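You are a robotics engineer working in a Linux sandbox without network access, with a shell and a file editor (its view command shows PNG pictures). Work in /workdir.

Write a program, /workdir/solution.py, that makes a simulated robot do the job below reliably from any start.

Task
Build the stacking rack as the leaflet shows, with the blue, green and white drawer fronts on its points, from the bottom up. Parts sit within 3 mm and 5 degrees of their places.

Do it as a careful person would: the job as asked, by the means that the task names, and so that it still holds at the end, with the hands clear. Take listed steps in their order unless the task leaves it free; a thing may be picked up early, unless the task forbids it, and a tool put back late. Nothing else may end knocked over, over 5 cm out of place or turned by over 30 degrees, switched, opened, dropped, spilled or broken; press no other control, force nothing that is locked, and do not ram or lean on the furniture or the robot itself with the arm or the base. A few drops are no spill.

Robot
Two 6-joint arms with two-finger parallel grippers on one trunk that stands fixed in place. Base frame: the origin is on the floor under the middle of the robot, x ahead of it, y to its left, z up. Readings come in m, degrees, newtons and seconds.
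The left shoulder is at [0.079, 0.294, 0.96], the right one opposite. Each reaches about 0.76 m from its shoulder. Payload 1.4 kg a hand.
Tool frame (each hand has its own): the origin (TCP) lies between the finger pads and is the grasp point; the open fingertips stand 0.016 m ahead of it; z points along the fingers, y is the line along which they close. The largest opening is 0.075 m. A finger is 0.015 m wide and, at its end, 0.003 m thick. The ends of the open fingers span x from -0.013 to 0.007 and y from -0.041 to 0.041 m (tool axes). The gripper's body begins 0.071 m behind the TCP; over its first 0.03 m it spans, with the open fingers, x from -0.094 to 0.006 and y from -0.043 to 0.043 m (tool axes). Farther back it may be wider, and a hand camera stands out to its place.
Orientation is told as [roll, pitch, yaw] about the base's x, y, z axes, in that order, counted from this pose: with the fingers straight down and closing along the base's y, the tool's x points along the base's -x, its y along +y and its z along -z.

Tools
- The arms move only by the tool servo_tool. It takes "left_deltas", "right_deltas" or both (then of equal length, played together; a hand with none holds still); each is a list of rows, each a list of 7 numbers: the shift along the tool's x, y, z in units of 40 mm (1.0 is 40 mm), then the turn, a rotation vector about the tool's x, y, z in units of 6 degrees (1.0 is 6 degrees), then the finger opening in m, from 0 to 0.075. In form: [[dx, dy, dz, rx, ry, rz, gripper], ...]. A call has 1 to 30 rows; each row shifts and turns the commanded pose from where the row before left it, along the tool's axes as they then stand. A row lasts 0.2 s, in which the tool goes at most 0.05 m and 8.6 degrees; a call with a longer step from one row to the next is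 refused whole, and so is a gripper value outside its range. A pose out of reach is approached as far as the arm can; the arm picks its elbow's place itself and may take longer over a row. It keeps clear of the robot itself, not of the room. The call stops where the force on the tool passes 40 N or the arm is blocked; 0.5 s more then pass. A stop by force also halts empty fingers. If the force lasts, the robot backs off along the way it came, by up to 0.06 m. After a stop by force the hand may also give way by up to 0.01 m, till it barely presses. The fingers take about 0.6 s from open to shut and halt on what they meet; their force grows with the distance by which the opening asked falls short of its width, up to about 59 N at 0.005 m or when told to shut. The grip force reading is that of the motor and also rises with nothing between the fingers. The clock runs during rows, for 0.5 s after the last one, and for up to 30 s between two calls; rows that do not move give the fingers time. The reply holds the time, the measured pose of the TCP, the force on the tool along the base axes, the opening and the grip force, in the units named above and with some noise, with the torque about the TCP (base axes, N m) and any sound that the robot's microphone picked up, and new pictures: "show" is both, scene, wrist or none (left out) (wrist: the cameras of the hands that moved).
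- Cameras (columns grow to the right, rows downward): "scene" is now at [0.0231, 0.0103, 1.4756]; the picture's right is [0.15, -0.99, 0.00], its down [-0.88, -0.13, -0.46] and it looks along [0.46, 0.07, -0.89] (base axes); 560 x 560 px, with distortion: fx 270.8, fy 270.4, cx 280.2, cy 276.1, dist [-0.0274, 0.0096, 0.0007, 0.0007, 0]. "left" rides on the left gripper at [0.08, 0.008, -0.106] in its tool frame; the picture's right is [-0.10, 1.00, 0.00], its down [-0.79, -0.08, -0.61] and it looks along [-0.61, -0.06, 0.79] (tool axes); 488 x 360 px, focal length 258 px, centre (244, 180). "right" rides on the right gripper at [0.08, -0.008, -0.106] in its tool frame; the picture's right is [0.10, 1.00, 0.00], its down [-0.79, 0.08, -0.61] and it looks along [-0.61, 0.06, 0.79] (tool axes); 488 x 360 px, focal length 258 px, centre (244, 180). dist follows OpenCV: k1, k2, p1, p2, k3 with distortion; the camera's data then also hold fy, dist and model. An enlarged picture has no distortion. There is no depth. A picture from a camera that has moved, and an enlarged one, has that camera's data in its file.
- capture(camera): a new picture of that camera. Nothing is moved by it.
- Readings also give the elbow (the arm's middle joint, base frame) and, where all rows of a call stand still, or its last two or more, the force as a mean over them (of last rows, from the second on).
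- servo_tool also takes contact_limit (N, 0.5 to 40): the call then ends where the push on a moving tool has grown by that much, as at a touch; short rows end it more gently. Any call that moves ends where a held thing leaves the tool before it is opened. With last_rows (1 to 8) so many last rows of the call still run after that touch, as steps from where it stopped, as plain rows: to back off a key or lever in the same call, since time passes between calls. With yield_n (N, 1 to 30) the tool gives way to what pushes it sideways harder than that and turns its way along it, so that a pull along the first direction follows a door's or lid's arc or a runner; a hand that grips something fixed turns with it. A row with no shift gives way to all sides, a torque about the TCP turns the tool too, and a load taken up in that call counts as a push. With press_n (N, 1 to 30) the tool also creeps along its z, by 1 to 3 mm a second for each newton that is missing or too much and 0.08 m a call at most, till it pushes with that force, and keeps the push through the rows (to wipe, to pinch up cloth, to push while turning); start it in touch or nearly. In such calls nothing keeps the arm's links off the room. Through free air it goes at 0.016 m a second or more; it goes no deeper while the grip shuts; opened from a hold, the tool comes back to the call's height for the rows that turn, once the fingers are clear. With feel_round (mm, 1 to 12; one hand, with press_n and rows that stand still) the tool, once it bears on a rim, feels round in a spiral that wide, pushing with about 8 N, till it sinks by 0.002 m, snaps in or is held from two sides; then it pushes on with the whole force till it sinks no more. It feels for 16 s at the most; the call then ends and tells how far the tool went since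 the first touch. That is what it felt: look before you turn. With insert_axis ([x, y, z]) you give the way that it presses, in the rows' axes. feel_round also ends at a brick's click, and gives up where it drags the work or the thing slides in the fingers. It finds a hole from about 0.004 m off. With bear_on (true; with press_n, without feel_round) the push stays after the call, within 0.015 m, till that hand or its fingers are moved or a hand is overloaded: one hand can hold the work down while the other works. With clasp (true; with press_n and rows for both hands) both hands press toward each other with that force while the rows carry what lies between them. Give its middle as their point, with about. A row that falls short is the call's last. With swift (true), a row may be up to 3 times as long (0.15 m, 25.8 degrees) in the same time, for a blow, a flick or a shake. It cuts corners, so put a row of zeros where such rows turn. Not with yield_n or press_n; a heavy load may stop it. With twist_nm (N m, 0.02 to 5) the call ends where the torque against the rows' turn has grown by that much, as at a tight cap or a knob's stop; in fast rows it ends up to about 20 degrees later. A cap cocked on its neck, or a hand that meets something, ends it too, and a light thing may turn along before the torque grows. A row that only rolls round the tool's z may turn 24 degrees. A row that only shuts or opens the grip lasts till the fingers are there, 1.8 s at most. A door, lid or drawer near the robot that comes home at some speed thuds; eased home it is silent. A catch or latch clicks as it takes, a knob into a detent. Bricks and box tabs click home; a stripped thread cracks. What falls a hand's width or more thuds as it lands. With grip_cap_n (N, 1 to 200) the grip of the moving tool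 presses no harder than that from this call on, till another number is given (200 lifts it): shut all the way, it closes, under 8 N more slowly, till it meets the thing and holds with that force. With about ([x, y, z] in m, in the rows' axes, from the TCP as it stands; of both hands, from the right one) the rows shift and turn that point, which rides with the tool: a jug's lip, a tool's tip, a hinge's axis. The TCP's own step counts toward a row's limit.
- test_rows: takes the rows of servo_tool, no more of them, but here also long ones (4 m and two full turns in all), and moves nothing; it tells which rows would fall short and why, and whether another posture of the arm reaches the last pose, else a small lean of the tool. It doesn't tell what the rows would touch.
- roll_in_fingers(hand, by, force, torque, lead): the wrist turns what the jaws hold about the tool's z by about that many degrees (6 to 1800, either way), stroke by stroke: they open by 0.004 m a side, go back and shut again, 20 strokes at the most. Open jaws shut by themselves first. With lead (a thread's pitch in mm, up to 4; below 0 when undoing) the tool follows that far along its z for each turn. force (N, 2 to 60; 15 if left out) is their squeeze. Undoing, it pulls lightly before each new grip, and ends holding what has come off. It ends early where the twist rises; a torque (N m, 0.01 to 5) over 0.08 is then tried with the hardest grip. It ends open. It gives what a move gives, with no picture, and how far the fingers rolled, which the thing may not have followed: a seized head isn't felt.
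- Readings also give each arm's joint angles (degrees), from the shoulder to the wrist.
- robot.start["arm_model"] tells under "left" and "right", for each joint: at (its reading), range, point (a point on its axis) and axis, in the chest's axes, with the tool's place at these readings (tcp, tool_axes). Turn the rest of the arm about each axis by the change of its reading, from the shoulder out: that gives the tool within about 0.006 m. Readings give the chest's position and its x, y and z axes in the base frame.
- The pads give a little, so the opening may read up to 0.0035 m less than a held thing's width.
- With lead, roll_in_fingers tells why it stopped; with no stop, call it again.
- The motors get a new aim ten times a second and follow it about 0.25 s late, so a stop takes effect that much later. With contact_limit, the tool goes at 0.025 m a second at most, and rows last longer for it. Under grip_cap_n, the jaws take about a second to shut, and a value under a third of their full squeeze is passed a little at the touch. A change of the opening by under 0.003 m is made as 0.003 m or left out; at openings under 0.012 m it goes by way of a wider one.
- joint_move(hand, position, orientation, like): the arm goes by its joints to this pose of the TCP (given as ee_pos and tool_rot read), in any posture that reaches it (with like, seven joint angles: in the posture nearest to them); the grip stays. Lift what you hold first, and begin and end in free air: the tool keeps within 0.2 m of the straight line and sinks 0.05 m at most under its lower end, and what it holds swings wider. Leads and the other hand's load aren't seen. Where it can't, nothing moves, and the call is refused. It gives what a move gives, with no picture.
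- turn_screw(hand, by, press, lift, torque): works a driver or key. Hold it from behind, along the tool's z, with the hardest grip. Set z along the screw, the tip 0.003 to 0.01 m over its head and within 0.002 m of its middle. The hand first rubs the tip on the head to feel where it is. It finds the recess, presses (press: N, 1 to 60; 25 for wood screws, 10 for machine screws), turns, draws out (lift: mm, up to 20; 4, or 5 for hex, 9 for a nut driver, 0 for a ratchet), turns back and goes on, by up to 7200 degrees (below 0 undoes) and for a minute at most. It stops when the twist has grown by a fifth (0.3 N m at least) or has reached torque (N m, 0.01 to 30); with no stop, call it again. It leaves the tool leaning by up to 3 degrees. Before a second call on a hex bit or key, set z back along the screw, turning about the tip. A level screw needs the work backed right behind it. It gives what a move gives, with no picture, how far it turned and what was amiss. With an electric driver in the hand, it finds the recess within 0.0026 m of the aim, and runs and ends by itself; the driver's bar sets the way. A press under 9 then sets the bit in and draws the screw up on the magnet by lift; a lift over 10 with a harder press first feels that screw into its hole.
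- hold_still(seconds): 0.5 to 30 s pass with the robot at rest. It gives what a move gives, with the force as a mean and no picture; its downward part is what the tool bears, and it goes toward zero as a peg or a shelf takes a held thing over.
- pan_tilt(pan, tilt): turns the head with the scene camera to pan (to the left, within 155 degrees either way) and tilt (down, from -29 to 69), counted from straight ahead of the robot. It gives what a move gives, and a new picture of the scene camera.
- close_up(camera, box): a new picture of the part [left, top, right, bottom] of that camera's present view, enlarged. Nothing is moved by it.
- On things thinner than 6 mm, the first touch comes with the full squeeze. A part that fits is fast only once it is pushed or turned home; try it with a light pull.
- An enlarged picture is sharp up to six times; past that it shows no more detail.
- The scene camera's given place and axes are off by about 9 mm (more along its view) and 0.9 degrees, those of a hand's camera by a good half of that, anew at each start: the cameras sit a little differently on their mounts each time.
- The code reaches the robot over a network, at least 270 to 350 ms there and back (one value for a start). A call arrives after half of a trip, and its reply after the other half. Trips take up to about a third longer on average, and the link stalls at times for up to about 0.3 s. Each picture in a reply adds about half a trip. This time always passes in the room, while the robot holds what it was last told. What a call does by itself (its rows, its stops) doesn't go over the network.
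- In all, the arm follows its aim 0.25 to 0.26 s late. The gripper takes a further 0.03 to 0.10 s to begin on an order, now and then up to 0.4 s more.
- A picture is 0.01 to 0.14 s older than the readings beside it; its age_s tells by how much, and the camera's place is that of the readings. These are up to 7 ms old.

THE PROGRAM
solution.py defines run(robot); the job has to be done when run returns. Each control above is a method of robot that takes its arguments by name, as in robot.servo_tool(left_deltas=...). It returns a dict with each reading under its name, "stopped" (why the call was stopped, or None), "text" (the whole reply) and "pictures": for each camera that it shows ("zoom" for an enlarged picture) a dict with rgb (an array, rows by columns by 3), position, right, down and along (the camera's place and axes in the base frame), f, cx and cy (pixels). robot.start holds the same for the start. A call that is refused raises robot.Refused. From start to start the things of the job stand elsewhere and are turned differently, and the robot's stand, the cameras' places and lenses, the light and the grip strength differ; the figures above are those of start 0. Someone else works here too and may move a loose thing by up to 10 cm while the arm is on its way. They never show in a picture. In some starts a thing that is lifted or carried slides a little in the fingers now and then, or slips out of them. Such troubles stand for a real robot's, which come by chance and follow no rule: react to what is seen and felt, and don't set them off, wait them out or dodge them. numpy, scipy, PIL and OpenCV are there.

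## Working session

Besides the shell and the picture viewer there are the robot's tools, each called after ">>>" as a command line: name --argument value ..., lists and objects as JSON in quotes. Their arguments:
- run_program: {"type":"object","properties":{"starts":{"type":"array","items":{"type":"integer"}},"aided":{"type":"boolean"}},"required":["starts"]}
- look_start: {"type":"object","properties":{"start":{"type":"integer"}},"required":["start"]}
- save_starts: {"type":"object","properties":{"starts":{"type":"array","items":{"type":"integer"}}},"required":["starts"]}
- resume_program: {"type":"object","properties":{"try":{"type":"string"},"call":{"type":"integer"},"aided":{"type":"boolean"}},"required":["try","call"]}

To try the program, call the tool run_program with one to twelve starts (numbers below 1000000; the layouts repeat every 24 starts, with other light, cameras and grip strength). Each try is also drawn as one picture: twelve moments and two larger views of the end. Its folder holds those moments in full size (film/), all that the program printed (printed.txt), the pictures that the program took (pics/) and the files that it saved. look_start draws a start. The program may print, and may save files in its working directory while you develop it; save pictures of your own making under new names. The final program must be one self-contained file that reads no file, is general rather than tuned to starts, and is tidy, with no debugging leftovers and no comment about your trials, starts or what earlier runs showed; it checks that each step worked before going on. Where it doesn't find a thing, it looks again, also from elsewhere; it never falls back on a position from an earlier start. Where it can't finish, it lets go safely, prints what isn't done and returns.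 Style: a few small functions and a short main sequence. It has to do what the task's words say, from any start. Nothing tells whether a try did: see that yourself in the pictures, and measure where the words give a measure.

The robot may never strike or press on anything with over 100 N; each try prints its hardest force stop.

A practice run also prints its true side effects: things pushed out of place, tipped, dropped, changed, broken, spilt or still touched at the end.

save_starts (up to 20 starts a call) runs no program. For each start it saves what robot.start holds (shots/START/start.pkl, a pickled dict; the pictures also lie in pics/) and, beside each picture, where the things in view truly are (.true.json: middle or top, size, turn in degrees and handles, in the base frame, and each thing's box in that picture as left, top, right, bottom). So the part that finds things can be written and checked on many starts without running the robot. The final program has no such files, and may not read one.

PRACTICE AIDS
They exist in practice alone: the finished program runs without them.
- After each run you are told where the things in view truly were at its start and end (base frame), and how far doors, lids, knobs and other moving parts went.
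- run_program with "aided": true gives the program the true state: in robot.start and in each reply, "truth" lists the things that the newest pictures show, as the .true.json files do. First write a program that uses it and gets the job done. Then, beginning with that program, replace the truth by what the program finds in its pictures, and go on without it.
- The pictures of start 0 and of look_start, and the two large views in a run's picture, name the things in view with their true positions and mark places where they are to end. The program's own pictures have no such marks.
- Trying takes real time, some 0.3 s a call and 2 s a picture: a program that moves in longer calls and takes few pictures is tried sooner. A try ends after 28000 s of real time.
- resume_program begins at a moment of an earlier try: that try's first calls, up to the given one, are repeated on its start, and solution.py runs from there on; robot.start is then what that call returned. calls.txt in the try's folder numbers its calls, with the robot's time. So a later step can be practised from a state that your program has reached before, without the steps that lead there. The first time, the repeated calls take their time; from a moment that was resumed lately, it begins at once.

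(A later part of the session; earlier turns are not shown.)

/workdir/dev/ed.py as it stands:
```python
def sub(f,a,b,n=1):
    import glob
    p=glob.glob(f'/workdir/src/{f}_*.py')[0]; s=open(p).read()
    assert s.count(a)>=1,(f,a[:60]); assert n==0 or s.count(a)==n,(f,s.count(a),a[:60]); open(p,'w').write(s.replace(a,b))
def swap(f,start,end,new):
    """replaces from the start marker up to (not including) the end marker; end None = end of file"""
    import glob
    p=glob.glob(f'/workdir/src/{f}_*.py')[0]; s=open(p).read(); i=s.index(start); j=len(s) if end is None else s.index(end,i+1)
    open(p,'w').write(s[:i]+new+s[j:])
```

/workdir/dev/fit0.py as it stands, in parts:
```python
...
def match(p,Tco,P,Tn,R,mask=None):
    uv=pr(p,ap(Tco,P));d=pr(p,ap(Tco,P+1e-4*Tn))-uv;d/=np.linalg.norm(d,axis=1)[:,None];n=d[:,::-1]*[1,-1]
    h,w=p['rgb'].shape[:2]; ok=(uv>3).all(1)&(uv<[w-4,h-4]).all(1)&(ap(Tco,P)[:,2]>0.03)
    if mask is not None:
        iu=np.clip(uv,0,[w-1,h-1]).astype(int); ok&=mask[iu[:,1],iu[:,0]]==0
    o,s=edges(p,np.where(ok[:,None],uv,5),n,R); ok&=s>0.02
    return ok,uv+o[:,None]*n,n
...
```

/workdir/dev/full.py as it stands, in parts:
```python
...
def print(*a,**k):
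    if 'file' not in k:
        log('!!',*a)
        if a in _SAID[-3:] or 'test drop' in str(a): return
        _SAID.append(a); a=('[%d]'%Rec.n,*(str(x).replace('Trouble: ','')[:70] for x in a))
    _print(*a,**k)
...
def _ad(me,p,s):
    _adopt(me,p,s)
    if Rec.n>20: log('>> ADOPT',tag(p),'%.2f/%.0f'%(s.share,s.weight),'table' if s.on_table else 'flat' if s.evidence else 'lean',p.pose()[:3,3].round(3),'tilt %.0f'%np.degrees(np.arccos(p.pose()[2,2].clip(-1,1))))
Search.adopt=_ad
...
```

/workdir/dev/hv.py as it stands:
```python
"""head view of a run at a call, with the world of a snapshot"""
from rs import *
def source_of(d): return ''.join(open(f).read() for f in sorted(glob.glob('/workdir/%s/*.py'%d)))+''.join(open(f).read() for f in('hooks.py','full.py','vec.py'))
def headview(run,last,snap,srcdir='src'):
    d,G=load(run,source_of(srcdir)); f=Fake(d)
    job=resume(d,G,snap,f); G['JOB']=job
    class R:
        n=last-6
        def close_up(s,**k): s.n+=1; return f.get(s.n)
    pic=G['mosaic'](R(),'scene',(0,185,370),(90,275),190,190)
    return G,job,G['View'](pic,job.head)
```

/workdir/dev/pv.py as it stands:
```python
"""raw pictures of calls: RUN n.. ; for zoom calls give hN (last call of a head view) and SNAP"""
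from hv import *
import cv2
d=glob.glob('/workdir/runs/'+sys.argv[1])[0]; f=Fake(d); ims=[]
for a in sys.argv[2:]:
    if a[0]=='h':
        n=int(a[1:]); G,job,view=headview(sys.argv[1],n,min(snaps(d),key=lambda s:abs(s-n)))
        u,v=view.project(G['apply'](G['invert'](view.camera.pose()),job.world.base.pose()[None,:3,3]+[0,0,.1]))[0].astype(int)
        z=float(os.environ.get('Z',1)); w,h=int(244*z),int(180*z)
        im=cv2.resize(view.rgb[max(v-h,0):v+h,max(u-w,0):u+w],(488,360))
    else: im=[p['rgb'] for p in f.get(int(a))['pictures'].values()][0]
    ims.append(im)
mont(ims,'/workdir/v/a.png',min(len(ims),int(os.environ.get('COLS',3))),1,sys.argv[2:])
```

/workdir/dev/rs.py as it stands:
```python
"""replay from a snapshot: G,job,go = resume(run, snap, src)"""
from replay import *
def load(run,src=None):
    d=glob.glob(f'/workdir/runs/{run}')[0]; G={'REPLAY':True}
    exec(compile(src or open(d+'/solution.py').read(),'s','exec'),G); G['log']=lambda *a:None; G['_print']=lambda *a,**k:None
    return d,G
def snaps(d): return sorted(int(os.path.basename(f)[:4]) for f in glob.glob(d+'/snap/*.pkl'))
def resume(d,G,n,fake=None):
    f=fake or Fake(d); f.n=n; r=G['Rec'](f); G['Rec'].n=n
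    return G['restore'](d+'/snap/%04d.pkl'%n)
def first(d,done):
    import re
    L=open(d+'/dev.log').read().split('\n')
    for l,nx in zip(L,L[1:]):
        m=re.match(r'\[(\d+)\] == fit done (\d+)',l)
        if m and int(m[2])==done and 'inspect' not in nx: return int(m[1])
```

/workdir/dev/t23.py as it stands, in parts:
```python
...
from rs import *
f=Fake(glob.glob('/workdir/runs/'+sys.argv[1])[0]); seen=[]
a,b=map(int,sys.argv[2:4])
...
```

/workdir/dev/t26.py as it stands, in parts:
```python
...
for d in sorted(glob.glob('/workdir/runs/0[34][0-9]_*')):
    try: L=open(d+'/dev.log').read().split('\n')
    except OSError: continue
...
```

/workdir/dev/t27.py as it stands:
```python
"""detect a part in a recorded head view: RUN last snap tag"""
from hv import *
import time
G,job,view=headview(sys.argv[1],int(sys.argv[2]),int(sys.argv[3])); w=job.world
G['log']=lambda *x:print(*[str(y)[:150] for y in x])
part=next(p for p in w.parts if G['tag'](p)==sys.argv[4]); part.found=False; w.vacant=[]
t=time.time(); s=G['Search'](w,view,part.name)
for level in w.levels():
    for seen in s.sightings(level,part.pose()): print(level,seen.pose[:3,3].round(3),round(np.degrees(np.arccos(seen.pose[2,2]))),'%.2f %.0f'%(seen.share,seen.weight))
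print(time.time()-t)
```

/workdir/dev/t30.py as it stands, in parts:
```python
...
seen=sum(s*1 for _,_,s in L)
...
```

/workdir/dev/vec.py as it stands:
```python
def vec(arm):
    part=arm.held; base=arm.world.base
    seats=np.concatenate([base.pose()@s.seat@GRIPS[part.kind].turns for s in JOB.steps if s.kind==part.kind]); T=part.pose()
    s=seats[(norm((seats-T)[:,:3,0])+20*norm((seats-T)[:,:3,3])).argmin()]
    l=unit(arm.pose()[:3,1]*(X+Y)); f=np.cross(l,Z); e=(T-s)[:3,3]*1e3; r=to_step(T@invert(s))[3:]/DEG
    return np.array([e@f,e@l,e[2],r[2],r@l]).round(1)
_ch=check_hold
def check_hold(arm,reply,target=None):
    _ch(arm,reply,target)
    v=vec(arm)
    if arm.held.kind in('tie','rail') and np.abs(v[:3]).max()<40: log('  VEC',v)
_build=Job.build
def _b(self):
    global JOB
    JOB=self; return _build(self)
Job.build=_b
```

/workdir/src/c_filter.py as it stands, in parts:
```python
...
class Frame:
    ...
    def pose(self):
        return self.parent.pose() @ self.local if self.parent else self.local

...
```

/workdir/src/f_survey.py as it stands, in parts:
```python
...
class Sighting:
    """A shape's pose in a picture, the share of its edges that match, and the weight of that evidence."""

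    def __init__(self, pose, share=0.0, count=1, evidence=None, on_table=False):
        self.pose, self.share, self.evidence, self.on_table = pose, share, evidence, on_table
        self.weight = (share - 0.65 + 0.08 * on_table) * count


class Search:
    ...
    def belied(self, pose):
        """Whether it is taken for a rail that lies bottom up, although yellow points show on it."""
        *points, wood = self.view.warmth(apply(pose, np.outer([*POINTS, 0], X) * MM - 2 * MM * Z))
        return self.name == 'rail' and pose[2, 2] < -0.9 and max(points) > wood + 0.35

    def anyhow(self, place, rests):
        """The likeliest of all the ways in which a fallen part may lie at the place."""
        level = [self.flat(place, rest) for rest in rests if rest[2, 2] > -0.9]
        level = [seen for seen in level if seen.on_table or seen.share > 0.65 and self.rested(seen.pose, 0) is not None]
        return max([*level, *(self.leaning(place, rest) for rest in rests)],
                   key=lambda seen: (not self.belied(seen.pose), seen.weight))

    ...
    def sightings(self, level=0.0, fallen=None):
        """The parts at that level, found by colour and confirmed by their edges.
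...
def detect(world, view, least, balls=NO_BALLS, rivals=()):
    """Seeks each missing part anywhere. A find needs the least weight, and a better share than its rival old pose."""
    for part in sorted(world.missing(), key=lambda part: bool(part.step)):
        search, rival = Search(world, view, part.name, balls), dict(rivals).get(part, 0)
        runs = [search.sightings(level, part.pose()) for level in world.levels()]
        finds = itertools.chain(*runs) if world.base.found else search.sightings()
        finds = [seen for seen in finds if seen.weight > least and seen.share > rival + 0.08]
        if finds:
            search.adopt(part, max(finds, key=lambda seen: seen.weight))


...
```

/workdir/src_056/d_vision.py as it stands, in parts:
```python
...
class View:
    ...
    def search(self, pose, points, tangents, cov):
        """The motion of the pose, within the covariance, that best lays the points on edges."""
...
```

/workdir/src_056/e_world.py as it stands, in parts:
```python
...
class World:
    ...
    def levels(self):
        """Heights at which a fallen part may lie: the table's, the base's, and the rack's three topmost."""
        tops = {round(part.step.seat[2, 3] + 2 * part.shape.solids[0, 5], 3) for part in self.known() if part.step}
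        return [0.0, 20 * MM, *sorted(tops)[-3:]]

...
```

View /workdir/v/a.png

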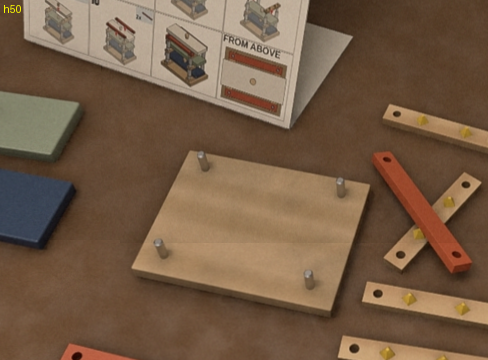

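```bash
cd /workdir/dev; cat > /tmp/e.py <<'E'
from ed import *
sub('f','''    """A shape's pose in a picture, the share of its edges that match, and the weight of that evidence."""
''','''    """A shape's pose in a picture, the share of its edges that match, and the weight of that evidence.

    Its rank among rival sightings goes more by the share, and less by the number of edge points.
    """
''')
sub('f','''        self.weight = (share - 0.65 + 0.08 * on_table) * count
''','''        self.weight, self.rank = (share - 0.65 + 0.08 * on_table) * np.array([count, count + 250])
''')
sub('f','(not self.belied(seen.pose), seen.weight))','(not self.belied(seen.pose), seen.rank))')
sub('f','max(finds, key=lambda seen: seen.weight)','max(finds, key=lambda seen: seen.rank)')
E
PYTHONPATH=. python3 /tmp/e.py; cat t23.py; cat > t34.py <<'E'
"""all head-view adoptions in runs: redo detection with the present source, against the next truth"""
from hv import *
import re,glob,os,pickle,multiprocessing as mp
def one(c):
    run,n,snap,tg,old=c
    try:
        G,job,view=headview(run,n,snap); w=job.world; G['log']=lambda *x:0
        part=next(p for p in w.parts if G['tag'](p)==tg); part.found=False; w.vacant=[]; part.step=None
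        s=G['Search'](w,view,part.name)
        f=[x for level in w.levels() for x in s.sightings(level,part.pose()) if x.weight>12]
        if not f: return run,n,old,'-> NONE'
        x=max(f,key=lambda x:x.rank)
        t=round(np.degrees(np.arccos(x.pose[2,2].clip(-1,1)))); o=np.array(old.split('[')[1].split(']')[0].split(),float)
        if abs(t-int(old.split()[-1]))<20 and np.abs(o-x.pose[:3,3]).max()<0.02: return ()
        return run,n,old,'->','%.2f/%.0f'%(x.share,x.weight),'table' if x.on_table else 'lean',x.pose[:3,3].round(3),t
    except Exception as e: return ()
cases=[]
for d in sorted(sum((glob.glob('/workdir/runs/'+a) for a in sys.argv[1:]),[])):
    L=open(d+'/dev.log').read().split('\n'); sn=sorted(int(x[:4]) for x in os.listdir(d+'/snap'))
    for i,l in enumerate(L):
        m=re.match(r'\[(\d+)\] >> ADOPT (\w+) (\S+/(\d+) .*)',l)
        if m and int(m[4])>14 and re.search(r'cam0\.[012]mm/0\.0[0-3]',L[i-1]) and int(m[1])>sn[0]:
            n=int(m[1]); cases.append((os.path.basename(d),n,max(s for s in sn if s<n),m[2],m[2]+' '+re.sub(' +',' ',m[3])))
print(len(cases))
with mp.Pool(6) as p:
    for r in p.imap(one,cases):
        if r: print(*r)
E
timeout 560 python3 t34.py '05[57]*' '047*' '04[234]*'
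```

```text
"""truth of things of a kind, on change: RUN from to kind"""
from rs import *
f=Fake(glob.glob('/workdir/runs/'+sys.argv[1])[0]); seen=[]
a,b=map(int,sys.argv[2:4])
for n,c in enumerate(f.calls[:b]):
    for o in c[2].get('truth') or []:
        p=np.array(o['centre'])
        if sys.argv[4] in o['name'] and not any(np.linalg.norm(p-q)<.004 for q in seen[-40:]):
            seen.append(p)
            if n>=a: print(n,o['name'][:12],p,o['yaw'],o['tilt'])
148
```

```bash
cd /workdir/dev; nproc; (timeout 3000 python3 -u t34.py '05[57]*' '047*' '04[234]*' > /tmp/t34.txt 2>&1; cat /tmp/t34.txt)
```

```text
2
Still running in the background as job /tmp/bash_jobs.1000/1be33dab3fd1 (pid 20238).
```

```bash
cat /tmp/t34.txt
```

```text
148
042_start318 481 ra7 0.98/45 lean [ 0.55 -0.1 0.76] tilt 178 -> 0.93/43 table [ 0.557 -0.105  0.74 ] 0
043_start360 109 ra10 0.97/43 lean [ 0.5 -0.01 0.76] tilt 177 -> 0.91/40 table [ 0.502 -0.006  0.739] 0
044_start376 662 ti5 0.76/19 lean [0.36 0.19 0.9 ] tilt 41 -> 0.96/48 lean [0.42  0.145 0.76 ] 3
044_start376 700 ti5 0.81/16 lean [0.38 0.18 0.9 ] tilt 72 -> 0.96/48 lean [0.42  0.145 0.76 ] 3
047_start389 96 ra10 0.91/53 lean [0.46 0.13 0.75] tilt 31 -> 0.96/49 lean [0.469 0.133 0.759] 149
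047_start390 289 ra7 0.95/52 lean [0.62 0.04 0.76] tilt 172 -> 0.92/43 table [0.625 0.045 0.74 ] 0
047_start390 312 ra7 0.97/42 lean [ 0.55 -0.09 0.76] tilt 174 -> 0.91/39 table [ 0.556 -0.093  0.74 ] 0
047_start390 336 ra7 0.98/44 lean [ 0.43 -0.34 0.76] tilt 179 -> 0.91/41 table [ 0.439 -0.34   0.74 ] 0
047_start390 927 ti5 0.98/17 lean [0.38 0.14 0.76] tilt 68 -> NONE
047_start390 962 ti5 0.78/20 lean [0.36 0.16 0.78] tilt 62 -> 0.85/21 lean [0.371 0.168 0.908] 22
047_start390 1047 ti5 0.84/15 lean [0.39 0.17 0.78] tilt 31 -> 0.96/17 lean [0.369 0.166 0.766] 66
047_start391 326 po13 0.84/20 flat [0.51 0.26 0.76] tilt 0 -> 0.82/21 table [0.526 0.265 0.738] 0
047_start396 282 ra10 0.78/16 lean [0.37 0.24 0.79] tilt 59 -> 0.90/15 lean [0.453 0.207 0.856] 90
047_start396 330 ra10 0.96/16 lean [0.46 0.21 0.85] tilt 94 -> 0.94/32 lean [0.371 0.243 0.811] 150
047_start397 126 ra11 0.86/36 lean [0.53 0.36 0.75] tilt 51 -> 0.98/24 table [0.537 0.366 0.755] 138
047_start397 350 ra9 0.96/53 lean [0.59 0.41 0.76] tilt 174 -> 0.95/46 table [0.598 0.409 0.737] 0
047_start397 400 ra9 0.77/16 lean [0.37 0.22 0.78] tilt 174 -> 0.97/57 lean [0.396 0.198 0.757] 0
047_start398 154 ra8 0.94/51 lean [ 0.59 -0.31 0.77] tilt 171 -> 0.94/45 table [ 0.601 -0.316  0.738] 0
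047_start398 241 ra9 0.87/57 table [0.51 0.01 0.74] tilt 0 -> 0.92/58 table [0.514 0.009 0.756] 138
047_start399 125 ra10 0.98/44 lean [0.46 0.26 0.78] tilt 178 -> 0.95/59 lean [0.463 0.266 0.762] 0
047_start400 139 ra8 0.93/42 lean [0.46 0.23 0.78] tilt 174 -> 0.92/28 lean [0.461 0.229 0.759] 0
047_start400 163 ra8 0.94/52 lean [0.45 0.11 0.76] tilt 169 -> 0.91/40 table [0.451 0.114 0.739] 0
047_start400 506 ra10 0.98/40 lean [0.33 0.38 0.89] tilt 177 -> 0.95/35 lean [0.337 0.39  0.873] 0
```

```bash
cd /workdir/dev; python3 t23.py 047_start389 85 110 rail | tail -4; echo; python3 t23.py 047_start397 110 135 rail | tail -4; echo; python3 t23.py 047_start398 226 345 rail | tail -12; echo; python3 t23.py 047_start391 310 335 post; python3 pv.py 047_start398 h241; python3 t27.py 047_start398 241 220 ra9
```

```text
104 pointed rail [0.463 0.143 0.79 ] 47.0 32
106 pointed rail [0.533 0.45  0.833] 53.0 1
108 pointed rail [0.518 0.431 0.804] 53.0 0
109 pointed rail [0.519 0.432 0.797] 53.0 0

112 pointed rail [ 0.302 -0.012  0.785] -8.0 1
114 pointed rail [0.507 0.322 0.829] 37.0 1
116 pointed rail [0.528 0.36  0.749] -142.0 138

230 pointed rail [0.517 0.017 0.751] -170.0 0
344 pointed rail [0.516 0.019 0.782] -170.0 1

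317 rack post [0.516 0.245 0.806] -13.0 9
0.0 [0.51 0.01 0.76] 138 0.92 58
0.0 [ 0.52 -0.05  0.76] 138 0.73 8
0.0 [0.51 0.06 0.76] 138 0.89 16
0.0 [0.5  0.01 0.76] 139 0.80 19
0.0 [0.51 0.01 0.74] 0 0.87 58
0.02 [0.49 0.01 0.75] 90 0.67 17
0.02 [0.49 0.01 0.75] 90 0.67 17
0.032 [0.5  0.01 0.76] 138 0.76 20
4.830711364746094
```

View /workdir/v/a.png

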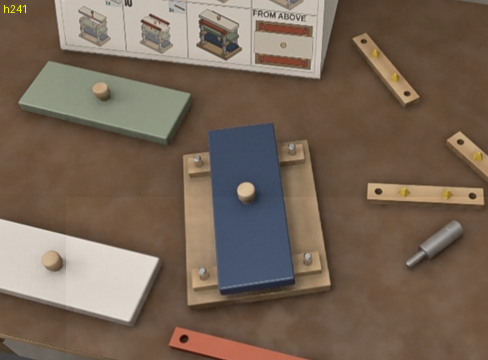

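```bash
cd /workdir; ls; ls dev; wc -l src/*.py; cat src/f_survey.py
```

```text
dev
first
lay
pics
runs
shots
solution.py
src
src_017
src_019
src_021
src_023
src_027
src_028
src_029
src_033
src_038
src_040
src_041
src_043
src_046
src_054
src_056
start0
v
aims.py
an1.py
an10.py
an11.py
an12.py
an13.py
an14.py
an15.py
an16.py
an17.py
an2.py
an3.py
an4.py
an5.py
an6.py
an7.py
an8.py
an9.py
base_exp.py
build.py
cal1.py
cal10.py
cal2.py
cal3.py
cal4.py
cal5.py
cal6.py
cal7.py
cal8.py
cal9.py
calls.py
cl.py
cm.py
dbgroute.py
dims.py
dims2.py
drop.py
e1.py
e10.py
e2.py
e3.py
e4.py
e5.py
e6.py
e7.py
e8.py
e9.py
e_tmp.py
ed.py
exp.py
fake.py
fin.py
fit0.py
fric.py
fs.py
full.py
heads.py
hole.py
hooks.py
hv.py
jt.py
kin.py
kn.py
layout.pkl
lg.sh
lib.py
lint.py
maps.npz
meas.py
meas2.py
mf.sh
mont.py
off.py
ol.py
ol0.py
ortho.py
pl.py
plot.py
pre.py
pv.py
reach.py
relayout.py
replay.py
res.py
rs.py
rv.py
show.py
sim.py
sites.py
six.py
six2.py
six3.py
sm.sh
st.py
stiff.py
t1.py
t10.py
t11.py
t12.py
t13.py
t14.py
t15.py
t16.py
t17.py
t18.py
t19.py
t2.py
t20.py
t21.py
t22.py
t23.py
t24.py
t25.py
t26.py
t27.py
t28.py
t3.py
t30.py
t31.py
t32.py
t33.py
t34.py
t4.py
t5.py
t6.py
t7.py
t8.py
t9.py
tb.py
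tb2.py
tb3.py
tee.py
tie1.py
tip.py
tk
tq.py
tq2.py
tq3.py
tr.py
ts.py
vc.sh
vec.py
vv.sh
x1.py
x2.py
x3.py
x4.py
x5.py
x6.py
x7.py
x8.py
x9.py
   141 src/a_geometry.py
   103 src/b_shapes.py
   149 src/c_filter.py
   131 src/d_vision.py
   145 src/e_world.py
   296 src/f_survey.py
   255 src/g_arm.py
   287 src/h_plan.py
   279 src/i_hands.py
   535 src/j_job.py
  2321 total


# ---------------------------------------------------------------- finding things from above

WOOD, STEEL, YELLOW = (0.55, -0.07, 0.05), (0.55, -0.47, -0.01), (0.25, 0.6, 0.4)
GRAZING = 2.0       # how far off a camera finds things, for its height over the table
UNPLACED = spread(20, 20, 0.1, 0.05, 0.05, 5)
FLAT, LEANING = spread(4, 4, 0.1, 0.05, 0.05, 3), spread(6, 6, 6, 14, 8, 5)
# Tint against the table (light, red over blue, green); length, width and height of that face, or of a pair of
# spots if it has no width; poses.
LOOKS = {
    'blue front': [((-0.05, -0.89, -0.03), (240, 90, 18), [np.eye(4)])],
    'green front': [((0.52, -0.38, 0.10), (240, 90, 18), [np.eye(4)])],
    'white front': [((0.90, -0.42, 0.01), (240, 90, 18), [np.eye(4)])],
    'base': [(WOOD, (230, 176, 14), [np.eye(4)])],
    'tie': [((0.28, 0.40, -0.16), (200, 25, 12), [np.eye(4), *TIPPED['tie']])],
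    'rail': [(WOOD, (158, 26, 12), [np.eye(4), *TIPPED['rail']]),
             (YELLOW, (57, 0, 17), [np.eye(4), *TIPPED['rail'][:2]])],
    'post': [(STEEL, (20, 20, 62), [np.eye(4)]), (STEEL, (62, 18, 14), TIPPED['post'])],
}


def top_view(view, height):
    """The picture laid on a level plane, as tints against the table; NaN outside the picture."""
    local = apply(invert(view.camera.pose()), np.dstack([GRID, np.full(GRID.shape[:2], height)]).reshape(-1, 3))
    pixels = view.project(local).reshape(GRID.shape).astype(np.float32)
    light = np.log(cv2.remap(cv2.GaussianBlur(view.rgb, (0, 0), 0.8), pixels, None, cv2.INTER_LINEAR) + np.float32(1))
    tints = light @ np.array([[1 / 3, 1, -0.5], [1 / 3, 0, 1], [1 / 3, -1, -0.5]], np.float32)
    tints[~view.shows(pixels)] = np.nan
    middle = tints[view.shows(pixels) & (np.abs(GRID - [0.55, 0.15]) < [0.25, 0.55]).all(-1)]
    return tints - (np.median(middle[middle[:, 1] >= np.percentile(middle[:, 1], 25)], 0) if len(middle) else np.nan)


def likeness(tints, tint):
    """How near the tints are to a part's; steel varies much in brightness."""
    tolerance = np.float32([0.36 if tint is STEEL else 0.22, 0.16, 0.06])
    return np.nan_to_num(np.exp(-norm((tints - np.float32(tint)) / tolerance) ** 4 / 4))


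def patches(likely, length, width):
    """Places and headings at which a patch of that size stands out, the clearest first."""
    half = np.array([length, width]) * MM / 2 / CELL
    steps = np.arange(-int(norm(half + 3)), int(norm(half + 3)) + 1)
    offsets = np.stack(np.meshgrid(steps, steps, indexing='ij'), -1)
    best, headings = np.zeros_like(likely), np.zeros_like(likely)
    for heading in np.arange(0, 180, 4 if length > width else 180) * DEG:
        beyond = np.abs(offsets @ turn(2, heading)[:2, :2]) - half
        beyond = beyond.max(-1) if length > width else norm(offsets) - half[0]
        inside, rim = beyond < 0, (beyond > 0.8) & (beyond < 2.2 + width / 25)
        score = cv2.filter2D(likely, -1, (inside / inside.sum() - rim / rim.sum()).astype(np.float32))
        headings[score > best] = heading
        best = np.maximum(best, score)
    while best.max() > 0.3:
        cell = np.unravel_index(best.argmax(), best.shape)
        place = shift(*GRID[cell]) @ turn(2, headings[cell])
        yield place
        best[(np.abs((GRID - GRID[cell]) @ place[:2, :2]) < np.maximum(half * CELL * 0.8, 0.012)).all(-1)] = 0


def spot_pairs(mask, length):
    """Places and headings of two spots that lie so far apart. A rail's points show even when it lies on wood."""
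    spots = GRID[0, 0] + cv2.connectedComponentsWithStats(mask.astype(np.uint8))[3][1:, ::-1] * CELL
    for a, b in itertools.combinations(spots, 2):
        if abs(norm(a - b) - length * MM) < 6 * MM:
            yield shift(*(a + b) / 2) @ turn(2, bearing(a - b))


class Sighting:
    """A shape's pose in a picture, the share of its edges that match, and the weight of that evidence.

    Its rank among rival sightings goes more by the share, and less by the number of edge points.
    """

    def __init__(self, pose, share=0.0, count=1, evidence=None, on_table=False):
        self.pose, self.share, self.evidence, self.on_table = pose, share, evidence, on_table
        self.weight, self.rank = (share - 0.65 + 0.08 * on_table) * np.array([count, count + 250])


class Search:
    """Looks in one picture for parts of one name whose places are not known."""

    def __init__(self, world, view, name, balls=NO_BALLS):
        self.world, self.view, self.name, self.balls = world, view, name, balls
        self.shape, self.eye = SHAPES[name.split()[-1]], view.camera.pose()[:3, 3]
        self.ground = (world.inland > 0) & ((world.leeway > 0.03) | (name in ('base', *FRONTS)))
        self.ground &= norm(GRID - self.eye[:2]) < GRAZING * (self.eye[2] - world.table.pose()[2, 3])

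    def outline(self, pose):
        solids = Solids([(self.shape, pose), *map(Part.placed, self.world.known())])
        return self.view.outline(self.shape, pose, solids, self.balls)

    def claimed(self):
        """Which pixels lie on the edges of the rack."""
        mask, solids = np.zeros(self.view.size[::-1], np.uint8), self.world.solids()
        for part in self.world.known(*self.world.loose()):
            points, tangents = self.view.outline(*part.placed(), solids, self.balls)
            ends = points[:, None] + tangents[:, None] * [[-2.5 * MM], [2.5 * MM]]
            pixels = self.view.project(apply(invert(self.view.camera.pose()) @ part.pose(), ends))
            cv2.polylines(mask, list(np.round(pixels).astype(np.int32)), False, 1, 3)
        return mask > 0

    def rested(self, pose, reach):
        """The pose, slid along the line of sight till it bears on both sides of its middle; None if it can't."""
        slides = sorted(np.arange(-reach, reach + MM, 3 * MM), key=abs)
        poses = shift(*np.outer(unit(pose[:3, 3] - self.eye), slides)) @ pose
        points, solid = self.shape.edges[:, :3], self.shape.solids[0]
        world = apply(poses, points)
        gaps = np.minimum(world[..., 2] - self.world.table.pose()[2, 3], self.world.solids().distance(world, 0.03))
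        gaps -= np.abs(self.shape.edges[:, 12]) * (pose[2, 2] < 0.9)
        half = (points - solid[:3])[:, solid[3:6].argmax() * (pose[2, 2] < 0.9)] > 0
        bears = np.maximum(gaps[:, half].min(1), gaps[:, ~half].min(1)) < 12 * MM
        return next(iter(poses[bears & (gaps.min(1) > -2.5 * MM)]), None)

    def flat(self, place, rest):
        """Fits the shape as lying level at about that place."""
        pose, outline = place @ rest, self.outline(place @ rest)
        if len(outline[0]) < 30:
            return Sighting(pose)
        from_place, from_table = (adjoint(invert(pose) @ axes) for axes in (place, self.world.table.pose()))
        cov = from_place @ FLAT @ from_place.T
        camera = from_table @ self.world.relation(self.view, self.world.table)[1] @ from_table.T
        sight = np.r_[unit(self.eye - pose[:3, 3]) @ pose[:3, :3], 0, 0, 0]
        depth = np.outer(sight, sight) * (sight @ camera @ sight)
        share, step, information, pull = self.view.fit(pose, *outline, cov + camera, cov + depth)
        step = cov @ np.linalg.solve(cov + camera, step)
        return Sighting(pose @ from_step(step), share, len(outline[0]), (information, pull - information @ step),
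                        place[2, 3] < self.world.table.pose()[2, 3] + MM)

    def leaning(self, place, rest):
        """Fits the shape as resting anyhow on other things; if none are near, it lies level after all.

        The rack's own edges are no evidence for it.
        """
        pose = place @ rest
        for cov in (LEANING, LEANING / 4):
            points, tangents = self.outline(pose)
            u, v = np.round(self.view.project(apply(invert(self.view.camera.pose()) @ pose, points))).astype(int).T
            own = ~self.claimed[v, u]
            if own.sum() < 30:
                return Sighting(pose)
            from_place = adjoint(invert(pose) @ place)
            share, step = self.view.fit(pose, points[own], tangents[own], *[from_place @ cov @ from_place.T] * 2)[:2]
            pose = pose @ from_step(step)
        rested = self.rested(pose, 24 * MM) if share > 0.65 else None
        if rested is None:
            return Sighting(pose)
        gap = self.world.solids().distance(apply(rested, self.shape.edges[:, :3]), 0.02).min()
        if rest[2, 2] < -0.9 or gap < 14 * MM:
            return Sighting(rested, share, own.sum())
        seen = self.flat(self.world.levelled(rested @ invert(rest)), rest)
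        return Sighting(seen.pose, (seen.share + share) / 2, own.sum(), seen.evidence, True)

    def belied(self, pose):
        """Whether it is taken for a rail that lies bottom up, although yellow points show on it."""
        *points, wood = self.view.warmth(apply(pose, np.outer([*POINTS, 0], X) * MM - 2 * MM * Z))
        return self.name == 'rail' and pose[2, 2] < -0.9 and max(points) > wood + 0.35

    def anyhow(self, place, rests):
        """The likeliest of all the ways in which a fallen part may lie at the place."""
        level = [self.flat(place, rest) for rest in rests if rest[2, 2] > -0.9]
        level = [seen for seen in level if seen.on_table or seen.share > 0.65 and self.rested(seen.pose, 0) is not None]
        return max([*level, *(self.leaning(place, rest) for rest in rests)],
                   key=lambda seen: (not self.belied(seen.pose), seen.rank))

    def unexplained(self, middle, alike):
        """Whether a part may be there: in nothing, behind nothing, and not just one of those alike, farther off."""
        solids, alike = self.world.solids(), Solids(part.placed() for part in self.world.known() if part.name in alike)
        ray = middle + np.outer(np.arange(0, 0.3, 3 * MM), unit(middle - self.eye))
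        first = (solids.distance(ray, 0.01) < 0).argmax()
        return (solids.distance(middle, 0.01) > 0 and alike.distance(ray[first], 0.01) > 0
                and self.ground[cells(middle)] and not solids.hide(self.eye, middle + 6 * MM * Z))

    def sightings(self, level=0.0, fallen=None):
        """The parts at that level, found by colour and confirmed by their edges.

        They stand upright, unless the pose is given from which one may have fallen.
        """
        world, region = self.world, self.ground
        if level and fallen is not None:
            region = (np.abs((GRID - world.base.pose()[:2, 3]) @ world.base.pose()[:2, :2]) < [0.22, 0.19]).all(-1)
        for tint, (length, width, height), rests in LOOKS[self.name][:1 if fallen is None else None]:
            tints = top_view(self.view, world.table.pose()[2, 3] + level + height * MM)
            places = (patches(likeness(tints, tint) * region, length, width) if width else
                      spot_pairs((tints / tint > 0.55)[..., 1:].all(-1) & region, length))
            places = (world.table.pose() @ shift(z=level) @ place for place in itertools.islice(places, 24))
            places = (place for place in places if self.unexplained(apply(place, np.outer(0.7 * height * MM, Z)),
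                                                                    ['rail', 'base'] if tint is WOOD else [self.name]))
            for place in places if fallen is None else [*places, shift(z=level) @ world.levelled(fallen)]:
                seen = self.flat(place, rests[0]) if fallen is None else self.anyhow(place, rests)
                if (seen.share > 0.65 and not world.mirage(seen.pose)
                        and self.unexplained(apply(seen.pose, self.shape.solids[:1, :3]), [self.name])):
                    yield seen

    def adopt(self, part, seen):
        """Takes the part to be lying where it was sighted."""
        world = self.world
        doubt = UNPLACED if seen.evidence else LEANING
        part.attach(world.table if seen.on_table else world.base, seen.pose, doubt, upright(seen.pose))
        part.found, part.step, part.misses, part.laid = True, None, 0, 0
        if seen.evidence:
            world.belief.fuse(world.relation(self.view, part)[0], *seen.evidence)


def take_stock(world, view, names):
    """Seeks the missing parts of those names as they were laid out: upright on the table."""
    for search in (Search(world, view, name) for name in names):
        for part, seen in zip([part for part in world.missing() if part.name == search.name], search.sightings()):
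            search.adopt(part, seen)


def detect(world, view, least, balls=NO_BALLS, rivals=()):
    """Seeks each missing part anywhere. A find needs the least weight, and a better share than its rival old pose."""
    for part in sorted(world.missing(), key=lambda part: bool(part.step)):
        search, rival = Search(world, view, part.name, balls), dict(rivals).get(part, 0)
        runs = [search.sightings(level, part.pose()) for level in world.levels()]
        finds = itertools.chain(*runs) if world.base.found else search.sightings()
        finds = [seen for seen in finds if seen.weight > least and seen.share > rival + 0.08]
        if finds:
            search.adopt(part, max(finds, key=lambda seen: seen.rank))


def lies_otherwise(world, view, part, share, balls):
    """Whether a close view shows a long part to lean or to lie on another face; if so, that is adopted."""
    if share > 0.8 or not (part.kind in ('rail', 'tie') or part.tipped()):
        return False
    search = Search(world, view, part.name, balls)
    middle = part.pose() @ shift(*part.shape.solids[0, :3]) @ turn(1, np.pi / 2 * (part.kind == 'post'))
    place = shift(z=max(middle[2, 3] - world.table.pose()[2, 3] - 16 * MM, 0)) @ world.levelled(middle)
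    part.found = False
    seen = search.anyhow(place, LOOKS[part.name][part.kind == 'post'][2])
    part.found = True
    if seen.share < max(0.7, share + 0.12) or seen.pose[:, 2] @ part.pose()[:, 2] > np.cos(5 * DEG):
        return False
    search.adopt(part, seen)
    return True


def detect_rack(world, view):
    """Seeks a rack that is no longer in its place, by its topmost plate."""
    base, plate = world.base, world.plate()
    rack = [base, *(part for part in world.known() if part.parent is base)]
    lift = invert(base.pose()) @ plate.pose()
    for part in rack:
        part.found = False
    for seen in itertools.islice(Search(world, view, plate.name).sightings(lift[2, 3]), 1):
        pose = seen.pose @ turn(2, np.pi * (seen.pose[:, 0] @ plate.pose()[:, 0] < 0)) @ shift(z=-lift[2, 3])
        base.attach(world.table, pose, UNPLACED / 100, pose)
    for part in rack:
        part.found = True


def first_line(mask):
    """The straight line on which most rows of the mask begin."""
    rows = np.flatnonzero(mask.any(1))[::3]
    return np.poly1d(siegelslopes(mask[rows].argmax(1), rows)[:2])


def map_table(world, view):
    """Maps how far each spot is from the table's edges and from tall things that are not parts."""
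    top = world.table.pose()[2, 3]
    light, red, green = np.moveaxis(np.nan_to_num(top_view(view, top), nan=9), -1, 0)
    bare = (np.abs(light + 0.1) < 0.45) & (np.abs(red) < 0.2) & (np.abs(green) < 0.08)
    points = np.dstack([GRID, np.full(GRID.shape[:2], top + MM)]).reshape(-1, 3)
    covered = world.solids().hide(view.camera.pose()[:3, 3], points).reshape(bare.shape)
    usual = bare | (cv2.dilate(covered.astype(np.uint8), np.ones((7, 7))) > 0)
    wide = cv2.morphologyEx(cv2.medianBlur(usual.astype(np.uint8), 5), cv2.MORPH_OPEN, np.ones((25, 25)))
    labels = cv2.connectedComponents(wide)[1]
    wide = labels == np.bincount(labels[covered], minlength=1).argmax()
    rows = slice(cells(np.array([0.7, 0]))[0])
    row, column = np.indices(wide.shape)
    table = ((row > first_line(wide.T)(column)) & (column > first_line(wide[rows])(row))
             & (column[:, ::-1] > first_line(wide[rows, ::-1])(row))).astype(np.uint8)
    strange = cv2.morphologyEx(cv2.medianBlur(table & ~usual, 5), cv2.MORPH_OPEN, np.ones((13, 13)))
    world.inland = cv2.distanceTransform(table, cv2.DIST_L2, 5) * CELL
    world.leeway = cv2.distanceTransform(1 - strange, cv2.DIST_L2, 5).clip(0, 100) * CELL


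def mosaic(robot, camera, columns, rows, width, height):
    """One sharp picture, pieced together from enlarged pictures of the boxes at those columns and rows."""
    tiles = [robot.close_up(camera=camera, box=[u, v, u + width, v + height])['pictures']['zoom']
             for v in rows for u in columns]
    f, middle = tiles[1]['f'], np.array([900.0, 600.0])
    rgb = np.zeros((1200, 1800, 3), np.uint8)
    for tile in tiles:
        scale = f / tile['f']
        warp = np.c_[scale * np.eye(2), middle - 0.5 - scale * (np.array([tile['cx'], tile['cy']]) - 0.5)]
        cv2.warpAffine(tile['rgb'], warp, rgb.shape[1::-1], rgb, cv2.INTER_LINEAR, cv2.BORDER_TRANSPARENT)
    left, top, width, height = cv2.boundingRect(rgb.max(2))
    return dict(tiles[1], rgb=rgb[top:top + height, left:left + width], cx=middle[0] - left, cy=middle[1] - top)


def camera_pose(picture):
    pose = shift(*picture['position'])
    pose[:3, :3] = Rotation.from_matrix(np.stack([picture[key] for key in ('right', 'down', 'along')], 1)).as_matrix()
    return pose
```

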